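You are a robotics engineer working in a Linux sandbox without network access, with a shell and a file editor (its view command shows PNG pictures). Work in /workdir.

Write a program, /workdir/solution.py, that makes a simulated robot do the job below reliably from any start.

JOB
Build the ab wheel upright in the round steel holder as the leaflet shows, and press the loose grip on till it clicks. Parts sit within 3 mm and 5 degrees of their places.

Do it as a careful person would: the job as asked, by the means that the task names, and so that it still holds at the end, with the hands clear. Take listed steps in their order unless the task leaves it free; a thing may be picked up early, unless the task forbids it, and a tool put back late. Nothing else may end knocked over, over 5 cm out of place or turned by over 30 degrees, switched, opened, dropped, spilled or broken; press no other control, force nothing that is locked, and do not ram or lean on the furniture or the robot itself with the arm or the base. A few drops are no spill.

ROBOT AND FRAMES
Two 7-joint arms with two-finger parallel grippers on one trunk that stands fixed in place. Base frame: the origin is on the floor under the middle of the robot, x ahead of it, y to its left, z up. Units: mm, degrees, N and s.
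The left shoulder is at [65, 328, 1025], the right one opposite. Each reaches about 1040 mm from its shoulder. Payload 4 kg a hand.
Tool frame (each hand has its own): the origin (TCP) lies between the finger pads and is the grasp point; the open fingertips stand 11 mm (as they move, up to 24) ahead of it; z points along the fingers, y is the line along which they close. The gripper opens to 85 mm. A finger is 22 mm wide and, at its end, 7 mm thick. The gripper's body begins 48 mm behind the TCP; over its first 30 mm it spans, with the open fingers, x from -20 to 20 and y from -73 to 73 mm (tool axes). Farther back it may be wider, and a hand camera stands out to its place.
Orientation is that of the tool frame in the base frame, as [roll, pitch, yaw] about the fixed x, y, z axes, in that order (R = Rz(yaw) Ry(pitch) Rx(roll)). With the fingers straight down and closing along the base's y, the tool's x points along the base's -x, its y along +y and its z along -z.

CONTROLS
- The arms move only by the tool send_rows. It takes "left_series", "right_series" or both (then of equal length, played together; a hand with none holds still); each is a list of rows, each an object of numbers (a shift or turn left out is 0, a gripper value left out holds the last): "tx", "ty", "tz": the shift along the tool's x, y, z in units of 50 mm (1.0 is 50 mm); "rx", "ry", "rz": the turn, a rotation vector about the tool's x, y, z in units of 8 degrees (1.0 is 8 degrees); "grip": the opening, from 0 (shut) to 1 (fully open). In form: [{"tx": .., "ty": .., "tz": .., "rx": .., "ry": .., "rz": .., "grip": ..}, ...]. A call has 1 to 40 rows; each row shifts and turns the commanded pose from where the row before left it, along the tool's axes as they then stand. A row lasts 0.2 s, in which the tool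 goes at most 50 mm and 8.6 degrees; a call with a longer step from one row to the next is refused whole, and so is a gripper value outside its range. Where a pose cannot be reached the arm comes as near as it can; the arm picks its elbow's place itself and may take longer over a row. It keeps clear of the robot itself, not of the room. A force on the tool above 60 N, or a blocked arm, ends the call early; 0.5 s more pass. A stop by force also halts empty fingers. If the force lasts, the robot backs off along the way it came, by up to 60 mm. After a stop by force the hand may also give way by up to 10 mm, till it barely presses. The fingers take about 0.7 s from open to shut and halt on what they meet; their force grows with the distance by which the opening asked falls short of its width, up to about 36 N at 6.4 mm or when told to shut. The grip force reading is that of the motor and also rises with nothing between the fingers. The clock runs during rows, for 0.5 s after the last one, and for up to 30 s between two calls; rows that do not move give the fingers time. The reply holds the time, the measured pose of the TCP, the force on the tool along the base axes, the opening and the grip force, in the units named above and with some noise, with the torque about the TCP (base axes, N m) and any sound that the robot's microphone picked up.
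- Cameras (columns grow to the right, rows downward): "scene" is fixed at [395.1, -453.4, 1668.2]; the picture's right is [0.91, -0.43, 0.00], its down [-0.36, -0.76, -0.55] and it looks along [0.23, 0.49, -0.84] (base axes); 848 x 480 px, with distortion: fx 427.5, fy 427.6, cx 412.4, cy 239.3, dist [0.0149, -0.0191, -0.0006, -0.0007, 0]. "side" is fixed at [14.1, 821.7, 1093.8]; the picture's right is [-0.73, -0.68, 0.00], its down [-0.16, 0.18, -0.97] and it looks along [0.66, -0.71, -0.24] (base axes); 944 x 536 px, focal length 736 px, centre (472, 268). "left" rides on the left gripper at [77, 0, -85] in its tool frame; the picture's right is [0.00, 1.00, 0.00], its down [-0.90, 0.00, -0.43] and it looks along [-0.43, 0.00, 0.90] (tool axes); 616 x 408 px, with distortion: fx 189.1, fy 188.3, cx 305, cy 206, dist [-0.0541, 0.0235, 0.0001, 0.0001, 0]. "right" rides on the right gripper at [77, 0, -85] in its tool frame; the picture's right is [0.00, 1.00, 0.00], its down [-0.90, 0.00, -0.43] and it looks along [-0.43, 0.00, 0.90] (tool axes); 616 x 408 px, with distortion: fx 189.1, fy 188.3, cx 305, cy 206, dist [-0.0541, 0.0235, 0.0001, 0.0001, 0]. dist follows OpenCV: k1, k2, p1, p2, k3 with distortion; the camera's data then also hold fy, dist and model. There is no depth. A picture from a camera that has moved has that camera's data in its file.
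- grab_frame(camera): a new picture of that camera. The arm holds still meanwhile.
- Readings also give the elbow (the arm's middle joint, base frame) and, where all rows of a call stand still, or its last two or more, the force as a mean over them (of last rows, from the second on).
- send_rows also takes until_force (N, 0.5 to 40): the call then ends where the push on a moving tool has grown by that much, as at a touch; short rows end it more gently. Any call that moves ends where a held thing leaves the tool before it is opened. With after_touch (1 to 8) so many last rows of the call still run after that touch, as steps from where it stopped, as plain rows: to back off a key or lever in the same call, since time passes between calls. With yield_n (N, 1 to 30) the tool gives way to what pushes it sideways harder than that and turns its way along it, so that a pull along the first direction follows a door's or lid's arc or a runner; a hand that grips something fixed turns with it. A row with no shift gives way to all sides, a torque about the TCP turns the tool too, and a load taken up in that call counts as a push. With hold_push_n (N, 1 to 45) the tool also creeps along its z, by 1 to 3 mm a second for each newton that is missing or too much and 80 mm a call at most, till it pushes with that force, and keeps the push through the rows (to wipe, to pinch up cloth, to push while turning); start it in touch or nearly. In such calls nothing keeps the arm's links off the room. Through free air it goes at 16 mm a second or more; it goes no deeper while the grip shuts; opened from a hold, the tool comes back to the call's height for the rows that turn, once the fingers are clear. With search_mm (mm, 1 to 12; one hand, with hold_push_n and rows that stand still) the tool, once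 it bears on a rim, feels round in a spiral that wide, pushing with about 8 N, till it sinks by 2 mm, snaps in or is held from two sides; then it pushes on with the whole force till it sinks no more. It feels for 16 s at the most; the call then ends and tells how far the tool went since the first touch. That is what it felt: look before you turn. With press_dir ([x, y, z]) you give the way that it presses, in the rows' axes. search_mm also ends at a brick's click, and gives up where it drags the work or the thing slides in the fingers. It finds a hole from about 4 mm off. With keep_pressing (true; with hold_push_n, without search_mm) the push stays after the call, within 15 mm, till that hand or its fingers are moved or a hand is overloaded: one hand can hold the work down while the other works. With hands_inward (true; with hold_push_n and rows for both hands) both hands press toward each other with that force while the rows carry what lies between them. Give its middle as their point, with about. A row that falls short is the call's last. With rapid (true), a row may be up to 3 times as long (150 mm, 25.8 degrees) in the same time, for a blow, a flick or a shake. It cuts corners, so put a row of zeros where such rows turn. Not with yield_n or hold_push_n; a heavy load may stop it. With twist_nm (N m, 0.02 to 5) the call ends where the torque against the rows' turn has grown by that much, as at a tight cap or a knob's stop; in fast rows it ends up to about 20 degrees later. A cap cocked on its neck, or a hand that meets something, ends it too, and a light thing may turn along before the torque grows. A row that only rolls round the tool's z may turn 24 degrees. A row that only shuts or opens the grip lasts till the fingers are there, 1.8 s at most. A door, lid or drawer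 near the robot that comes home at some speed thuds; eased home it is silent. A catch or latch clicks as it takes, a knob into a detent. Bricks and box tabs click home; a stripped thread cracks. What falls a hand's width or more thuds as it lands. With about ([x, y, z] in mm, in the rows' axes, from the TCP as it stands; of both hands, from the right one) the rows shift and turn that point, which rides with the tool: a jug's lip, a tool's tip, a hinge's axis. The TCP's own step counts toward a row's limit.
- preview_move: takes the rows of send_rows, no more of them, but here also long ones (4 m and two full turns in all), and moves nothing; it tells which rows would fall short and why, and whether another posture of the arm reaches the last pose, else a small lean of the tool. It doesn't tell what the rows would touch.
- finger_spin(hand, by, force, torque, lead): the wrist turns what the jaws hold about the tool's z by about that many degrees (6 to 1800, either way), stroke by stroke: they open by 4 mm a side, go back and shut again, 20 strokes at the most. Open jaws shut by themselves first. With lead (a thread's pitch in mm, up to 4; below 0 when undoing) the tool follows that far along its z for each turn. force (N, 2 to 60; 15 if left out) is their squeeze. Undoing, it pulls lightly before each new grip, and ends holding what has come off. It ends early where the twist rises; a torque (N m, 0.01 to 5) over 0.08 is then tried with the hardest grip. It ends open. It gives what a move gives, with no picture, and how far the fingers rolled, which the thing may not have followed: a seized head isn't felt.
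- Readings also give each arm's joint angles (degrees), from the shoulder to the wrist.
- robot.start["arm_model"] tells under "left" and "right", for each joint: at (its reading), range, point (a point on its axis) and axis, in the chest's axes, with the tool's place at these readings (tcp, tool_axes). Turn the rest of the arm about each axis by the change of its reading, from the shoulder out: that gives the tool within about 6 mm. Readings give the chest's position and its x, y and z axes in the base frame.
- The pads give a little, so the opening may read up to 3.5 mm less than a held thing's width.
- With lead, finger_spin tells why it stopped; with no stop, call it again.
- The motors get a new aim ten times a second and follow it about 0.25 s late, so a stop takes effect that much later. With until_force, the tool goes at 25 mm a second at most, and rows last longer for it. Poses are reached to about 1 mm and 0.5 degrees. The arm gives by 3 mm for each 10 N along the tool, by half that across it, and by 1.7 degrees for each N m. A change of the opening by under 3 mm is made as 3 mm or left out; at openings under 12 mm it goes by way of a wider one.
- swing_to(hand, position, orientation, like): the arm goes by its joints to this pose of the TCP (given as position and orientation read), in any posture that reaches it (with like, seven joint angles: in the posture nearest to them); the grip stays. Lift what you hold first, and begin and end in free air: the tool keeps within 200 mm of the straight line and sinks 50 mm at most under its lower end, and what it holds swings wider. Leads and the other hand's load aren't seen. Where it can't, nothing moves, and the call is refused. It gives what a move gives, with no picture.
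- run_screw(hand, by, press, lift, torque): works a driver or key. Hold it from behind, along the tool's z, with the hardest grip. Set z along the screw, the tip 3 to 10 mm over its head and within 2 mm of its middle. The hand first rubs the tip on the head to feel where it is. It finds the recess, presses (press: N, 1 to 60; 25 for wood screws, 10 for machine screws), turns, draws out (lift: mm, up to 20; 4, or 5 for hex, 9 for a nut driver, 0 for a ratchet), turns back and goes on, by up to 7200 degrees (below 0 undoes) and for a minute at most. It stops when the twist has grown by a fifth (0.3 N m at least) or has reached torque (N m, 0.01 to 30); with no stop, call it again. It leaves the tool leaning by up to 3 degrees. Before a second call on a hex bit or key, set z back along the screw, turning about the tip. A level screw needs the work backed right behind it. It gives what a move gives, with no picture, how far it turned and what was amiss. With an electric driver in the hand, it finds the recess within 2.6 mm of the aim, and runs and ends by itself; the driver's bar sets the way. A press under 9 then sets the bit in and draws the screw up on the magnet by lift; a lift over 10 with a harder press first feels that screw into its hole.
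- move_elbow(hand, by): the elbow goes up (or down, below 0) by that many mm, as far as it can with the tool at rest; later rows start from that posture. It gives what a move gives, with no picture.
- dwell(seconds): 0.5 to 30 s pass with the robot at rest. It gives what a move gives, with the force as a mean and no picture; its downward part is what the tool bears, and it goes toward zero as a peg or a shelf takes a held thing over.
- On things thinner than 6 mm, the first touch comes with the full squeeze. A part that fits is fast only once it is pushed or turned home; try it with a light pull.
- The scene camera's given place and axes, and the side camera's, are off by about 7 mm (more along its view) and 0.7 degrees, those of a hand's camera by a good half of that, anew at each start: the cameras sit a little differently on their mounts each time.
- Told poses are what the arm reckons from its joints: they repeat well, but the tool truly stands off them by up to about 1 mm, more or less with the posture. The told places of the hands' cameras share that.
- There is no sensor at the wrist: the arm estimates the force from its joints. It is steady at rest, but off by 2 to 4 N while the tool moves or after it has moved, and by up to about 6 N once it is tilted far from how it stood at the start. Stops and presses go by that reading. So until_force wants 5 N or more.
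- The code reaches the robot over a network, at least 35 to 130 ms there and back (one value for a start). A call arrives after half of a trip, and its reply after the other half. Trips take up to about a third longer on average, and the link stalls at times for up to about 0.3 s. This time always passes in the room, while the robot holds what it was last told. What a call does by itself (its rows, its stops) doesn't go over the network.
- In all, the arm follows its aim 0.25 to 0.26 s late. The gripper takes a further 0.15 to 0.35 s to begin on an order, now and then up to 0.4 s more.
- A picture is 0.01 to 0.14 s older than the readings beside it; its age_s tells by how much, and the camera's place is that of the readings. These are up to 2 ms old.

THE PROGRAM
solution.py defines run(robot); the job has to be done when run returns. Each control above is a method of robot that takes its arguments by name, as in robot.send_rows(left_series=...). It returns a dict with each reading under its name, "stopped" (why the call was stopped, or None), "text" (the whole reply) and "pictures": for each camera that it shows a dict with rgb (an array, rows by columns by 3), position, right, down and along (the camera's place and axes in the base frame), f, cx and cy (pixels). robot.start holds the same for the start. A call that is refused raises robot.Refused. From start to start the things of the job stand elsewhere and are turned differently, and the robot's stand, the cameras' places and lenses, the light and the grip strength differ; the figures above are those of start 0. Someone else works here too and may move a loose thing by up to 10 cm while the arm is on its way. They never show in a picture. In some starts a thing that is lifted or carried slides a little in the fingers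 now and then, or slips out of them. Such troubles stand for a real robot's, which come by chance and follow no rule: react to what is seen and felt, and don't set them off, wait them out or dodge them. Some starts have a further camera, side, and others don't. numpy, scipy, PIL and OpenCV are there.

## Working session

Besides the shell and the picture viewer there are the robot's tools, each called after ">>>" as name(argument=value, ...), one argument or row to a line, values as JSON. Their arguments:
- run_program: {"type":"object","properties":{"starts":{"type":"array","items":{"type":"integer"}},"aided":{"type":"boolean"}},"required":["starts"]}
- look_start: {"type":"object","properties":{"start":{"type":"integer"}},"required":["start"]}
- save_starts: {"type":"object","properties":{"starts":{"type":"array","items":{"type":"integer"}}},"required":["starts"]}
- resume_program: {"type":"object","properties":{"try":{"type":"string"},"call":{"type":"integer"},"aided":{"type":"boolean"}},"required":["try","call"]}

Start 0 reads:
t: 0.0
left_position: [442.8, 385.0, 1089.2]
left_orientation: [-179.9, 0.1, -179.9]
left_contact_force: [0.0, 0.0, 0.0]
left_torque: [0.0, 0.0, 0.0]
left_width: 85.2
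left_grasp_force: 0.0
left_joint angles: [117.0, -41.8, 77.1, 88.8, 41.2, 99.4, 144.1]
left_elbow: [194.9, 571.0, 1342.8]
right_position: [375.5, -27.6, 1033.9]
right_orientation: [180.0, 0.0, 179.9]
right_contact_force: [0.0, 0.0, 0.0]
right_torque: [0.0, 0.0, 0.0]
right_width: 85.2
right_grasp_force: 0.0
right_joint angles: [40.2, 18.6, -4.8, 86.2, 1.6, 75.2, 134.8]
right_elbow: [166.0, -248.1, 1424.0]
chest position: [0.1, 0.1, 1025.0]
chest axes: [[1.0, -0.0004, 0.0], [0.0004, 1.0, 0.0], [0.0, 0.0, 1.0]]
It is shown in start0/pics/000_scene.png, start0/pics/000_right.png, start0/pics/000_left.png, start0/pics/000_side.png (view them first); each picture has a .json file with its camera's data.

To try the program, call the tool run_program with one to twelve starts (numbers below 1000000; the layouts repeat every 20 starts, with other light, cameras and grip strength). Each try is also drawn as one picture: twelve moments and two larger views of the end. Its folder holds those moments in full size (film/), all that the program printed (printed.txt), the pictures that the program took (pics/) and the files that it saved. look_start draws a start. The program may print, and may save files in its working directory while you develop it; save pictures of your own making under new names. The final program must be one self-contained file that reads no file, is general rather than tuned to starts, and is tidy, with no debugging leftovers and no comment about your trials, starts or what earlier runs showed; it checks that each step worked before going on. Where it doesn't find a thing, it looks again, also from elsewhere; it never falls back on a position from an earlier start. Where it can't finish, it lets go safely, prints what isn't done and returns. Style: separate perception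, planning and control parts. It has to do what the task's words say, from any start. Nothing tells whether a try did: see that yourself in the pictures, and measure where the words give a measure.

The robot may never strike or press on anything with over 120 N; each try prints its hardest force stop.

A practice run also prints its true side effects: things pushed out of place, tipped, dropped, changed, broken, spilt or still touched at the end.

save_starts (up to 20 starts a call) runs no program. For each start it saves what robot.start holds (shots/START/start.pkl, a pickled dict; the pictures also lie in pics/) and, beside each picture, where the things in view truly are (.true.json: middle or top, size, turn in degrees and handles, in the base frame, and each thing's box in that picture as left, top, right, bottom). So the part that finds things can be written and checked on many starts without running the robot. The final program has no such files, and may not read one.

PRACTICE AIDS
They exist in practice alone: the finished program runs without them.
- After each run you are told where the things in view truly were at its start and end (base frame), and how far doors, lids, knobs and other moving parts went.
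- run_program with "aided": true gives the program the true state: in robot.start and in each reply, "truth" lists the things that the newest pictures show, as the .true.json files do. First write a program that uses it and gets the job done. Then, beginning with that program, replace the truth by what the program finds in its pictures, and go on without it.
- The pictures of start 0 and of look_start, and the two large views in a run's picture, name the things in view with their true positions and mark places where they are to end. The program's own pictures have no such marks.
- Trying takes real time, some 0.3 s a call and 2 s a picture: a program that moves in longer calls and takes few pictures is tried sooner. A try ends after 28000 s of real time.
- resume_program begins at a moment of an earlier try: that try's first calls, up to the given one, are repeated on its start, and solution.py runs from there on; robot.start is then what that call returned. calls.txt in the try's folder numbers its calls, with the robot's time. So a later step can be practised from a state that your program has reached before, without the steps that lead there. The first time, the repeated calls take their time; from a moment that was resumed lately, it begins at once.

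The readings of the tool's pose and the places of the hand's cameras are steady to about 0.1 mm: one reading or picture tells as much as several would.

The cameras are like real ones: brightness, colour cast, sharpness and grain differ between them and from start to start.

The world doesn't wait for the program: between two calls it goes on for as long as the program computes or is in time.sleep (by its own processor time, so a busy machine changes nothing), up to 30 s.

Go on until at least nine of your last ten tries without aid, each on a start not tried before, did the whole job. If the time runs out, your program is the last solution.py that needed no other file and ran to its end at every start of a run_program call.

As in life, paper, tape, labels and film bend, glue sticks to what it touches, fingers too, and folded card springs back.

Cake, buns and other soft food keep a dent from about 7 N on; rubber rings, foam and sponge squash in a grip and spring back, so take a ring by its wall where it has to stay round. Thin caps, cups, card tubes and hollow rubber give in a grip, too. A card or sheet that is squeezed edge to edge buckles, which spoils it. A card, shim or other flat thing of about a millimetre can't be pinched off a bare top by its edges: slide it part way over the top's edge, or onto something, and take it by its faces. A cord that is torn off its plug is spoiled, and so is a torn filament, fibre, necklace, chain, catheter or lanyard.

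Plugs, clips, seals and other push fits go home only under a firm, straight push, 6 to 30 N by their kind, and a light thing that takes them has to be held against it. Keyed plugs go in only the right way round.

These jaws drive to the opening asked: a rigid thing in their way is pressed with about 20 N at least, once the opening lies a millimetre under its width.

```bash
cd /workdir; ls -laR . | head -50; for f in start0/pics/*.json; do echo $f; cat $f; echo; done; nproc; free -g; python3 -V
```

```text
.:
total 16
drwxr-xr-x  4 agent agent 4096 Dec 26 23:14 .
drwxr-xr-x 22 root  root  4096 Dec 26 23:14 ..
drwxr-xr-x  2 agent agent 4096 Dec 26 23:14 pics
drwxr-xr-x  3 agent agent 4096 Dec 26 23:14 start0

./pics:
total 8
drwxr-xr-x 2 agent agent 4096 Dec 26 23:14 .
drwxr-xr-x 4 agent agent 4096 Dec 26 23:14 ..

./start0:
total 12
drwxr-xr-x 3 agent agent 4096 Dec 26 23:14 .
drwxr-xr-x 4 agent agent 4096 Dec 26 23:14 ..
drwxr-xr-x 2 agent agent 4096 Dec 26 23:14 pics

./start0/pics:
total 1960
drwxr-xr-x 2 agent agent   4096 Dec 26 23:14 .
drwxr-xr-x 3 agent agent   4096 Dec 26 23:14 ..
-rw-r--r-- 1 agent agent    272 Jan  1  1970 000_left.json
-rw-r--r-- 1 agent agent 355371 Jan  1  1970 000_left.png
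-rw-r--r-- 1 agent agent    271 Jan  1  1970 000_right.json
-rw-r--r-- 1 agent agent 300026 Jan  1  1970 000_right.png
-rw-r--r-- 1 agent agent    276 Jan  1  1970 000_scene.json
-rw-r--r-- 1 agent agent 539501 Jan  1  1970 000_scene.png
-rw-r--r-- 1 agent agent    194 Jan  1  1970 000_side.json
-rw-r--r-- 1 agent agent 779733 Jan  1  1970 000_side.png
start0/pics/000_left.json
{"position": [365.8, 384.6, 1173.1], "right": [-0.0007, 1.0, -0.0009], "down": [0.9024, 0.001, 0.4309], "along": [0.4309, -0.0005, -0.9024], "f": 189.1, "cx": 305.0, "cy": 206.0, "fy": 188.3, "dist": [-0.0541, 0.0235, 0.0001, 0.0001, 0], "model": "radial", "age_s": 0.028}
start0/pics/000_right.json
{"position": [300.1, -27.3, 1117.3], "right": [0.0012, 1.0, 0.0001], "down": [0.9033, -0.0011, 0.429], "along": [0.4291, -0.0005, -0.9033], "f": 189.1, "cx": 305.0, "cy": 206.0, "fy": 188.3, "dist": [-0.0541, 0.0235, 0.0001, 0.0001, 0], "model": "radial", "age_s": 0.044}
start0/pics/000_scene.json
{"position": [395.1, -453.4, 1668.2], "right": [0.905, -0.4255, 0.0], "down": [-0.3562, -0.7577, -0.5468], "along": [0.2327, 0.4949, -0.8372], "f": 427.5, "cx": 412.4, "cy": 239.3, "fy": 427.6, "dist": [0.0149, -0.0191, -0.0006, -0.0007, 0], "model": "radial", "age_s": 0.046}
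start0/pics/000_side.json
{"position": [14.1, 821.7, 1093.8], "right": [-0.7349, -0.6781, 0.0], "down": [-0.1649, 0.1787, -0.97], "along": [0.6578, -0.7129, -0.2432], "f": 736.3, "cx": 472.0, "cy": 268.0, "age_s": 0.019}
2
               total        used        free      shared  buff/cache   available
Mem:               3           0           3           0           0           3
Swap:              0           0           0
Python 3.13.15
```

View /workdir/start0/pics/000_scene.png

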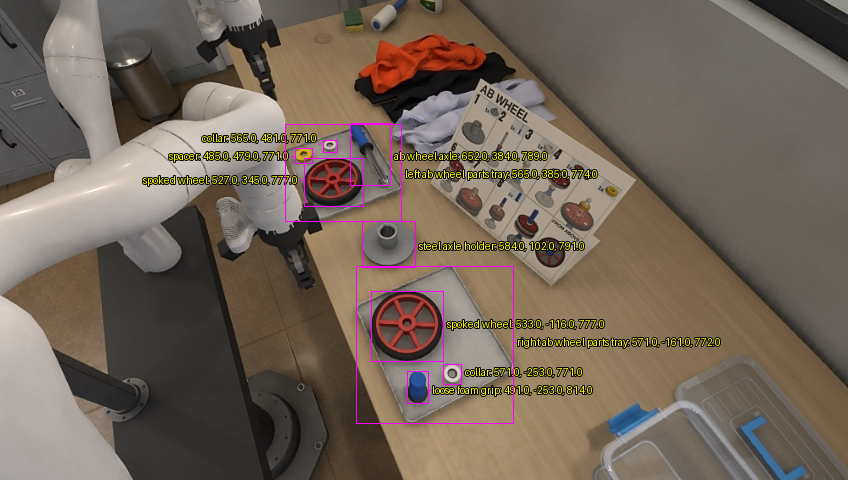

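View /workdir/start0/pics/000_right.png

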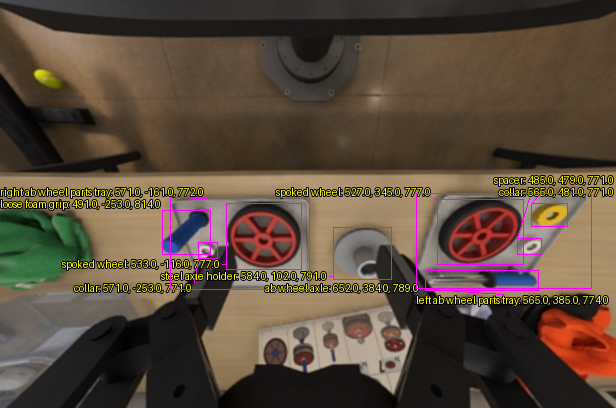

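View /workdir/start0/pics/000_left.png

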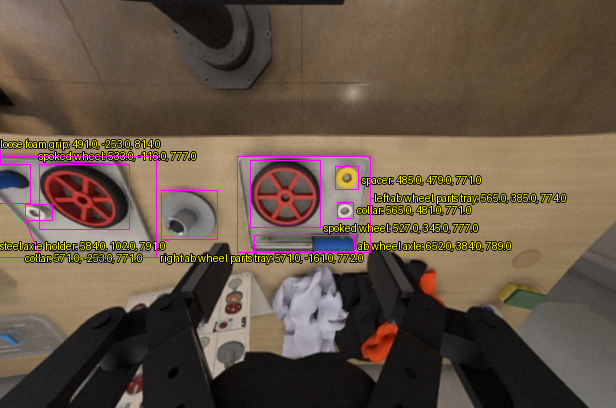

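View /workdir/start0/pics/000_side.png

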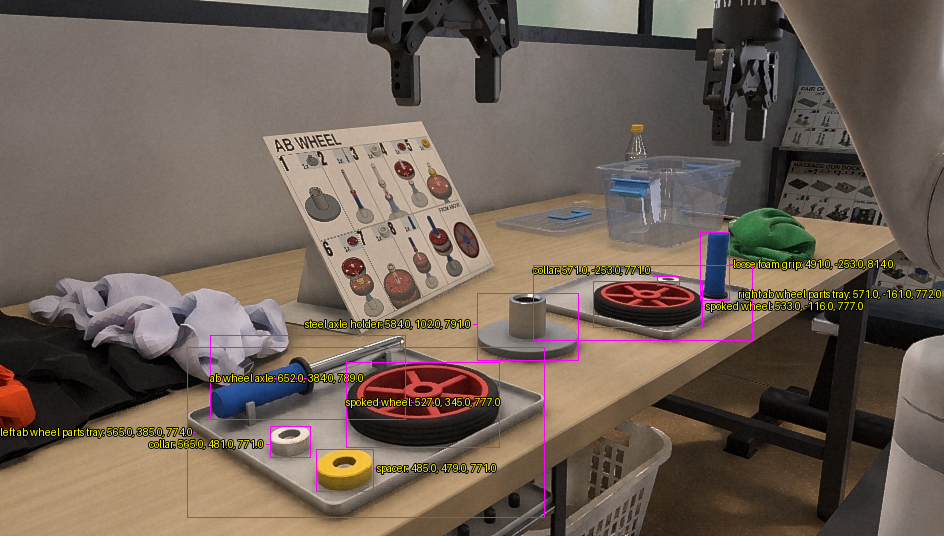

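>>> save_starts(
  starts=[0,1,2,3,4,5,6,7,8,9,10,11,12,13,14,15,16,17,18,19],
)

```text
shots/0: start.pkl, pics/000_scene.true.json, pics/000_right.true.json, pics/000_left.true.json, pics/000_side.true.json
shots/1: start.pkl, pics/000_scene.true.json, pics/000_right.true.json, pics/000_left.true.json, pics/000_side.true.json
shots/2: start.pkl, pics/000_scene.true.json, pics/000_right.true.json, pics/000_left.true.json, pics/000_side.true.json
shots/3: start.pkl, pics/000_scene.true.json, pics/000_right.true.json, pics/000_left.true.json, pics/000_side.true.json
shots/4: start.pkl, pics/000_scene.true.json, pics/000_right.true.json, pics/000_left.true.json, pics/000_side.true.json
shots/5: start.pkl, pics/000_scene.true.json, pics/000_right.true.json, pics/000_left.true.json, pics/000_side.true.json
shots/6: start.pkl, pics/000_scene.true.json, pics/000_right.true.json, pics/000_left.true.json, pics/000_side.true.json
shots/7: start.pkl, pics/000_scene.true.json, pics/000_right.true.json, pics/000_left.true.json, pics/000_side.true.json
shots/8: start.pkl, pics/000_scene.true.json, pics/000_right.true.json, pics/000_left.true.json, pics/000_side.true.json
shots/9: start.pkl, pics/000_scene.true.json, pics/000_right.true.json, pics/000_left.true.json, pics/000_side.true.json
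shots/10: start.pkl, pics/000_scene.true.json, pics/000_right.true.json, pics/000_left.true.json, pics/000_side.true.json
shots/11: start.pkl, pics/000_scene.true.json, pics/000_right.true.json, pics/000_left.true.json, pics/000_side.true.json
shots/12: start.pkl, pics/000_scene.true.json, pics/000_right.true.json, pics/000_left.true.json, pics/000_side.true.json
shots/13: start.pkl, pics/000_scene.true.json, pics/000_right.true.json, pics/000_left.true.json, pics/000_side.true.json
shots/14: start.pkl, pics/000_scene.true.json, pics/000_right.true.json, pics/000_left.true.json, pics/000_side.true.json
shots/15: start.pkl, pics/000_scene.true.json, pics/000_right.true.json, pics/000_left.true.json, pics/000_side.true.json
shots/16: start.pkl, pics/000_scene.true.json, pics/000_right.true.json, pics/000_left.true.json, pics/000_side.true.json
shots/17: start.pkl, pics/000_scene.true.json, pics/000_right.true.json, pics/000_left.true.json, pics/000_side.true.json
shots/18: start.pkl, pics/000_scene.true.json, pics/000_right.true.json, pics/000_left.true.json, pics/000_side.true.json
shots/19: start.pkl, pics/000_scene.true.json, pics/000_right.true.json, pics/000_left.true.json, pics/000_side.true.json
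```

```bash
cd /workdir; ls -R shots/0 shots/1; cat shots/0/pics/000_scene.true.json; echo; cat shots/0/pics/000_side.true.json; python3 -c "
import pickle
d=pickle.load(open('shots/0/start.pkl','rb'))
for k,v in d.items():
    if k=='pictures':
        for c,p in v.items(): print(c,{a:(b if a!='rgb' else b.shape) for a,b in p.items()})
    else: print(k,':',v)
"
```

```text
shots/0:
pics
start.pkl

shots/0/pics:
000_left.json
000_left.png
000_left.true.json
000_right.json
000_right.png
000_right.true.json
000_scene.json
000_scene.png
000_scene.true.json
000_side.json
000_side.png
000_side.true.json

shots/1:
pics
start.pkl

shots/1/pics:
000_left.json
000_left.png
000_left.true.json
000_right.json
000_right.png
000_right.true.json
000_scene.json
000_scene.png
000_scene.true.json
000_side.json
000_side.png
000_side.true.json
{"time_s": 0.0, "things": [{"name": "steel axle holder", "centre": [584.0, 102.0, 791.0], "size": [132.0, 132.0, 62.0], "yaw": -100.0, "tilt": 0, "foot_top_z": [760.0, 822.0], "box": [362, 221, 415, 267]}, {"name": "ab wheel axle", "centre": [652.0, 384.0, 789.0], "size": [42.0, 42.0, 243.0], "yaw": 0.0, "tilt": 90, "foot_top_z": [768.0, 811.0], "box": [350, 123, 390, 185]}, {"name": "collar", "centre": [565.0, 481.0, 771.0], "size": [36.0, 34.0, 14.0], "yaw": -90.0, "tilt": 0, "foot_top_z": [764.0, 778.0], "box": [323, 140, 337, 152]}, {"name": "spoked wheel", "centre": [527.0, 345.0, 777.0], "size": [156.0, 156.0, 26.0], "yaw": -90.0, "tilt": 0, "foot_top_z": [764.0, 790.0], "box": [304, 158, 363, 206]}, {"name": "spacer", "centre": [485.0, 479.0, 771.0], "size": [48.0, 46.0, 14.0], "yaw": -90.0, "tilt": 0, "foot_top_z": [764.0, 778.0], "box": [295, 148, 312, 163]}, {"name": "spoked wheel", "centre": [533.0, -116.0, 777.0], "size": [156.0, 156.0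, 26.0], "yaw": -90.0, "tilt": 0, "foot_top_z": [764.0, 790.0], "box": [371, 291, 443, 361]}, {"name": "collar", "centre": [571.0, -253.0, 771.0], "size": [36.0, 34.0, 14.0], "yaw": -90.0, "tilt": 0, "foot_top_z": [764.0, 778.0], "box": [443, 364, 461, 384]}, {"name": "loose foam grip", "centre": [491.0, -253.0, 814.0], "size": [42.0, 40.0, 101.0], "yaw": -90.0, "tilt": 0, "foot_top_z": [764.0, 865.0], "box": [407, 371, 428, 403]}, {"name": "left ab wheel parts tray", "centre": [565.0, 385.0, 774.0], "size": [280.0, 250.0, 28.0], "yaw": -90.0, "tilt": 0, "foot_top_z": [760.0, 788.0], "box": [285, 124, 401, 221]}, {"name": "right ab wheel parts tray", "centre": [571.0, -161.0, 772.0], "size": [280.0, 250.0, 24.0], "yaw": -90.0, "tilt": 0, "foot_top_z": [760.0, 784.0], "box": [356, 266, 513, 423]}]}
{"time_s": 0.0, "things": [{"name": "steel axle holder", "centre": [584.0, 102.0, 791.0], "size": [132.0, 132.0, 62.0], "yaw": -100.0, "tilt": 0, "foot_top_z": [760.0, 822.0], "box": [477, 293, 578, 360]}, {"name": "ab wheel axle", "centre": [652.0, 384.0, 789.0], "size": [42.0, 42.0, 243.0], "yaw": 0.0, "tilt": 90, "foot_top_z": [768.0, 811.0], "box": [210, 335, 405, 419]}, {"name": "collar", "centre": [565.0, 481.0, 771.0], "size": [36.0, 34.0, 14.0], "yaw": -90.0, "tilt": 0, "foot_top_z": [764.0, 778.0], "box": [270, 426, 310, 457]}, {"name": "spoked wheel", "centre": [527.0, 345.0, 777.0], "size": [156.0, 156.0, 26.0], "yaw": -90.0, "tilt": 0, "foot_top_z": [764.0, 790.0], "box": [346, 362, 499, 447]}, {"name": "spacer", "centre": [485.0, 479.0, 771.0], "size": [48.0, 46.0, 14.0], "yaw": -90.0, "tilt": 0, "foot_top_z": [764.0, 778.0], "box": [316, 449, 373, 491]}, {"name": "spoked wheel", "centre": [533.0, -116.0, 777.0], "size": [156.0, 156.0, 26.0], "yaw": -90.0, "tilt":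 0, "foot_top_z": [764.0, 790.0], "box": [593, 281, 702, 327]}, {"name": "collar", "centre": [571.0, -253.0, 771.0], "size": [36.0, 34.0, 14.0], "yaw": -90.0, "tilt": 0, "foot_top_z": [764.0, 778.0], "box": [657, 276, 679, 285]}, {"name": "loose foam grip", "centre": [491.0, -253.0, 814.0], "size": [42.0, 40.0, 101.0], "yaw": -90.0, "tilt": 0, "foot_top_z": [764.0, 865.0], "box": [700, 232, 729, 300]}, {"name": "left ab wheel parts tray", "centre": [565.0, 385.0, 774.0], "size": [280.0, 250.0, 28.0], "yaw": -90.0, "tilt": 0, "foot_top_z": [760.0, 788.0], "box": [187, 347, 544, 517]}, {"name": "right ab wheel parts tray", "centre": [571.0, -161.0, 772.0], "size": [280.0, 250.0, 24.0], "yaw": -90.0, "tilt": 0, "foot_top_z": [760.0, 784.0], "box": [533, 265, 752, 340]}]}stopped : None
text : t: 0.0
left_position: [442.8, 385.0, 1089.2]
left_orientation: [-179.9, 0.1, -179.9]
left_contact_force: [0.0, 0.0, 0.0]
left_torque: [0.0, 0.0, 0.0]
left_width: 85.2
left_grasp_force: 0.0
left_joint angles: [117.0, -41.8, 77.1, 88.8, 41.2, 99.4, 144.1]
left_elbow: [194.9, 571.0, 1342.8]
right_position: [375.5, -27.6, 1033.9]
right_orientation: [180.0, 0.0, 179.9]
right_contact_force: [0.0, 0.0, 0.0]
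right_torque: [0.0, 0.0, 0.0]
right_width: 85.2
right_grasp_force: 0.0
right_joint angles: [40.2, 18.6, -4.8, 86.2, 1.6, 75.2, 134.8]
right_elbow: [166.0, -248.1, 1424.0]
chest position: [0.1, 0.1, 1025.0]
chest axes: [[1.0, -0.0004, 0.0], [0.0004, 1.0, 0.0], [0.0, 0.0, 1.0]]
t : 0.0
left_position : [442.8, 385.0, 1089.2]
left_orientation : [-179.9, 0.1, -179.9]
left_contact_force : [0.0, 0.0, 0.0]
left_torque : [0.0, 0.0, 0.0]
left_width : 85.2
left_grasp_force : 0.0
left_joint angles : [117.0, -41.8, 77.1, 88.8, 41.2, 99.4, 144.1]
left_elbow : [194.9, 571.0, 1342.8]
right_position : [375.5, -27.6, 1033.9]
right_orientation : [180.0, 0.0, 179.9]
right_contact_force : [0.0, 0.0, 0.0]
right_torque : [0.0, 0.0, 0.0]
right_width : 85.2
right_grasp_force : 0.0
right_joint angles : [40.2, 18.6, -4.8, 86.2, 1.6, 75.2, 134.8]
right_elbow : [166.0, -248.1, 1424.0]
chest position : [0.1, 0.1, 1025.0]
chest axes : [[1.0, -0.0004, 0.0], [0.0004, 1.0, 0.0], [0.0, 0.0, 1.0]]
scene {'position': array([ 395.1, -453.4, 1668.2]), 'right': array([ 0.905 , -0.4255,  0.    ]), 'down': array([-0.3562, -0.7577, -0.5468]), 'along': array([ 0.2327,  0.4949, -0.8372]), 'f': 427.5, 'cx': 412.4, 'cy': 239.3, 'fy': 427.6, 'dist': array([ 0.0149, -0.0191, -0.0006, -0.0007,  0.    ]), 'model': 'radial', 'age_s': 0.046, 'rgb': (480, 848, 3)}
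right {'position': array([ 300.1,  -27.3, 1117.3]), 'right': array([1.2e-03, 1.0e+00, 1.0e-04]), 'down': array([ 0.9033, -0.0011,  0.429 ]), 'along': array([ 4.291e-01, -5.000e-04, -9.033e-01]), 'f': 189.1, 'cx': 305.0, 'cy': 206.0, 'fy': 188.3, 'dist': array([-0.0541,  0.0235,  0.0001,  0.0001,  0.    ]), 'model': 'radial', 'age_s': 0.044, 'rgb': (408, 616, 3)}
left {'position': array([ 365.8,  384.6, 1173.1]), 'right': array([-7.e-04,  1.e+00, -9.e-04]), 'down': array([0.9024, 0.001 , 0.4309]), 'along': array([ 4.309e-01, -5.000e-04, -9.024e-01]), 'f': 189.1, 'cx': 305.0, 'cy': 206.0, 'fy': 188.3, 'dist': array([-0.0541,  0.0235,  0.0001,  0.0001,  0.    ]), 'model': 'radial', 'age_s': 0.028, 'rgb': (408, 616, 3)}
side {'position': array([  14.1,  821.7, 1093.8]), 'right': array([-0.7349, -0.6781,  0.    ]), 'down': array([-0.1649,  0.1787, -0.97  ]), 'along': array([ 0.6578, -0.7129, -0.2432]), 'f': 736.3, 'cx': 472.0, 'cy': 268.0, 'age_s': 0.019, 'rgb': (536, 944, 3)}
arm_model : {'left': {'at': [117.01, -41.76, 77.12, 88.76, 41.18, 99.36, 144.06], 'range': [[-175.0, 175.0], [-126.0, 126.0], [-175.0, 175.0], [2.0, 145.0], [-175.0, 175.0], [-117.0, 117.0], [-175.0, 175.0]], 'point': [[60.0, 330.0, -128.4], [64.8, 327.6, 0.0], [134.1, 449.5, 156.9], [194.4, 570.8, 318.0], [357.6, 446.9, 356.5], [442.2, 385.5, 373.9], [442.4, 385.2, 206.4]], 'axis': [[0.0, 0.0, -1.0], [0.8909, -0.4542, 0.0], [0.3025, 0.5933, 0.746], [0.5289, 0.5466, -0.6492], [0.7993, -0.5779, 0.1646], [0.5859, 0.8104, 0.0003], [0.0018, -0.0009, -1.0]], 'slides': [False, False, False, False, False, False, False], 'tcp': [442.6, 385.1, 64.4], 'tool_axes': [[-1.0, -0.0014, -0.0018], [-0.0014, 1.0, -0.001], [0.0018, -0.0009, -1.0]]}, 'right': {'at': [40.21, 18.64, -4.81, 86.23, 1.59, 75.21, 134.79], 'range':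 [[-175.0, 175.0], [-126.0, 126.0], [-175.0, 175.0], [2.0, 145.0], [-175.0, 175.0], [-117.0, 117.0], [-175.0, 175.0]], 'point': [[60.0, -330.0, -128.4], [63.5, -334.1, 0.0], [118.9, -295.6, 199.3], [165.8, -247.6, 398.9], [303.4, -100.2, 345.8], [375.5, -27.4, 318.7], [375.3, -27.3, 151.3]], 'axis': [[0.0, 0.0, 1.0], [-0.6455, 0.7637, 0.0], [-0.2441, -0.2063, -0.9476], [-0.7039, 0.7097, 0.0268], [-0.6816, -0.6857, 0.2554], [-0.7092, 0.705, 0.0], [0.0002, 0.0001, 1.0]], 'slides': [False, False, False, False, False, False, False], 'tcp': [375.3, -27.4, 9.2], 'tool_axes': [[-1.0, 0.0006, 0.0002], [0.0006, 1.0, -0.0001], [-0.0002, -0.0001, -1.0]]}}
```

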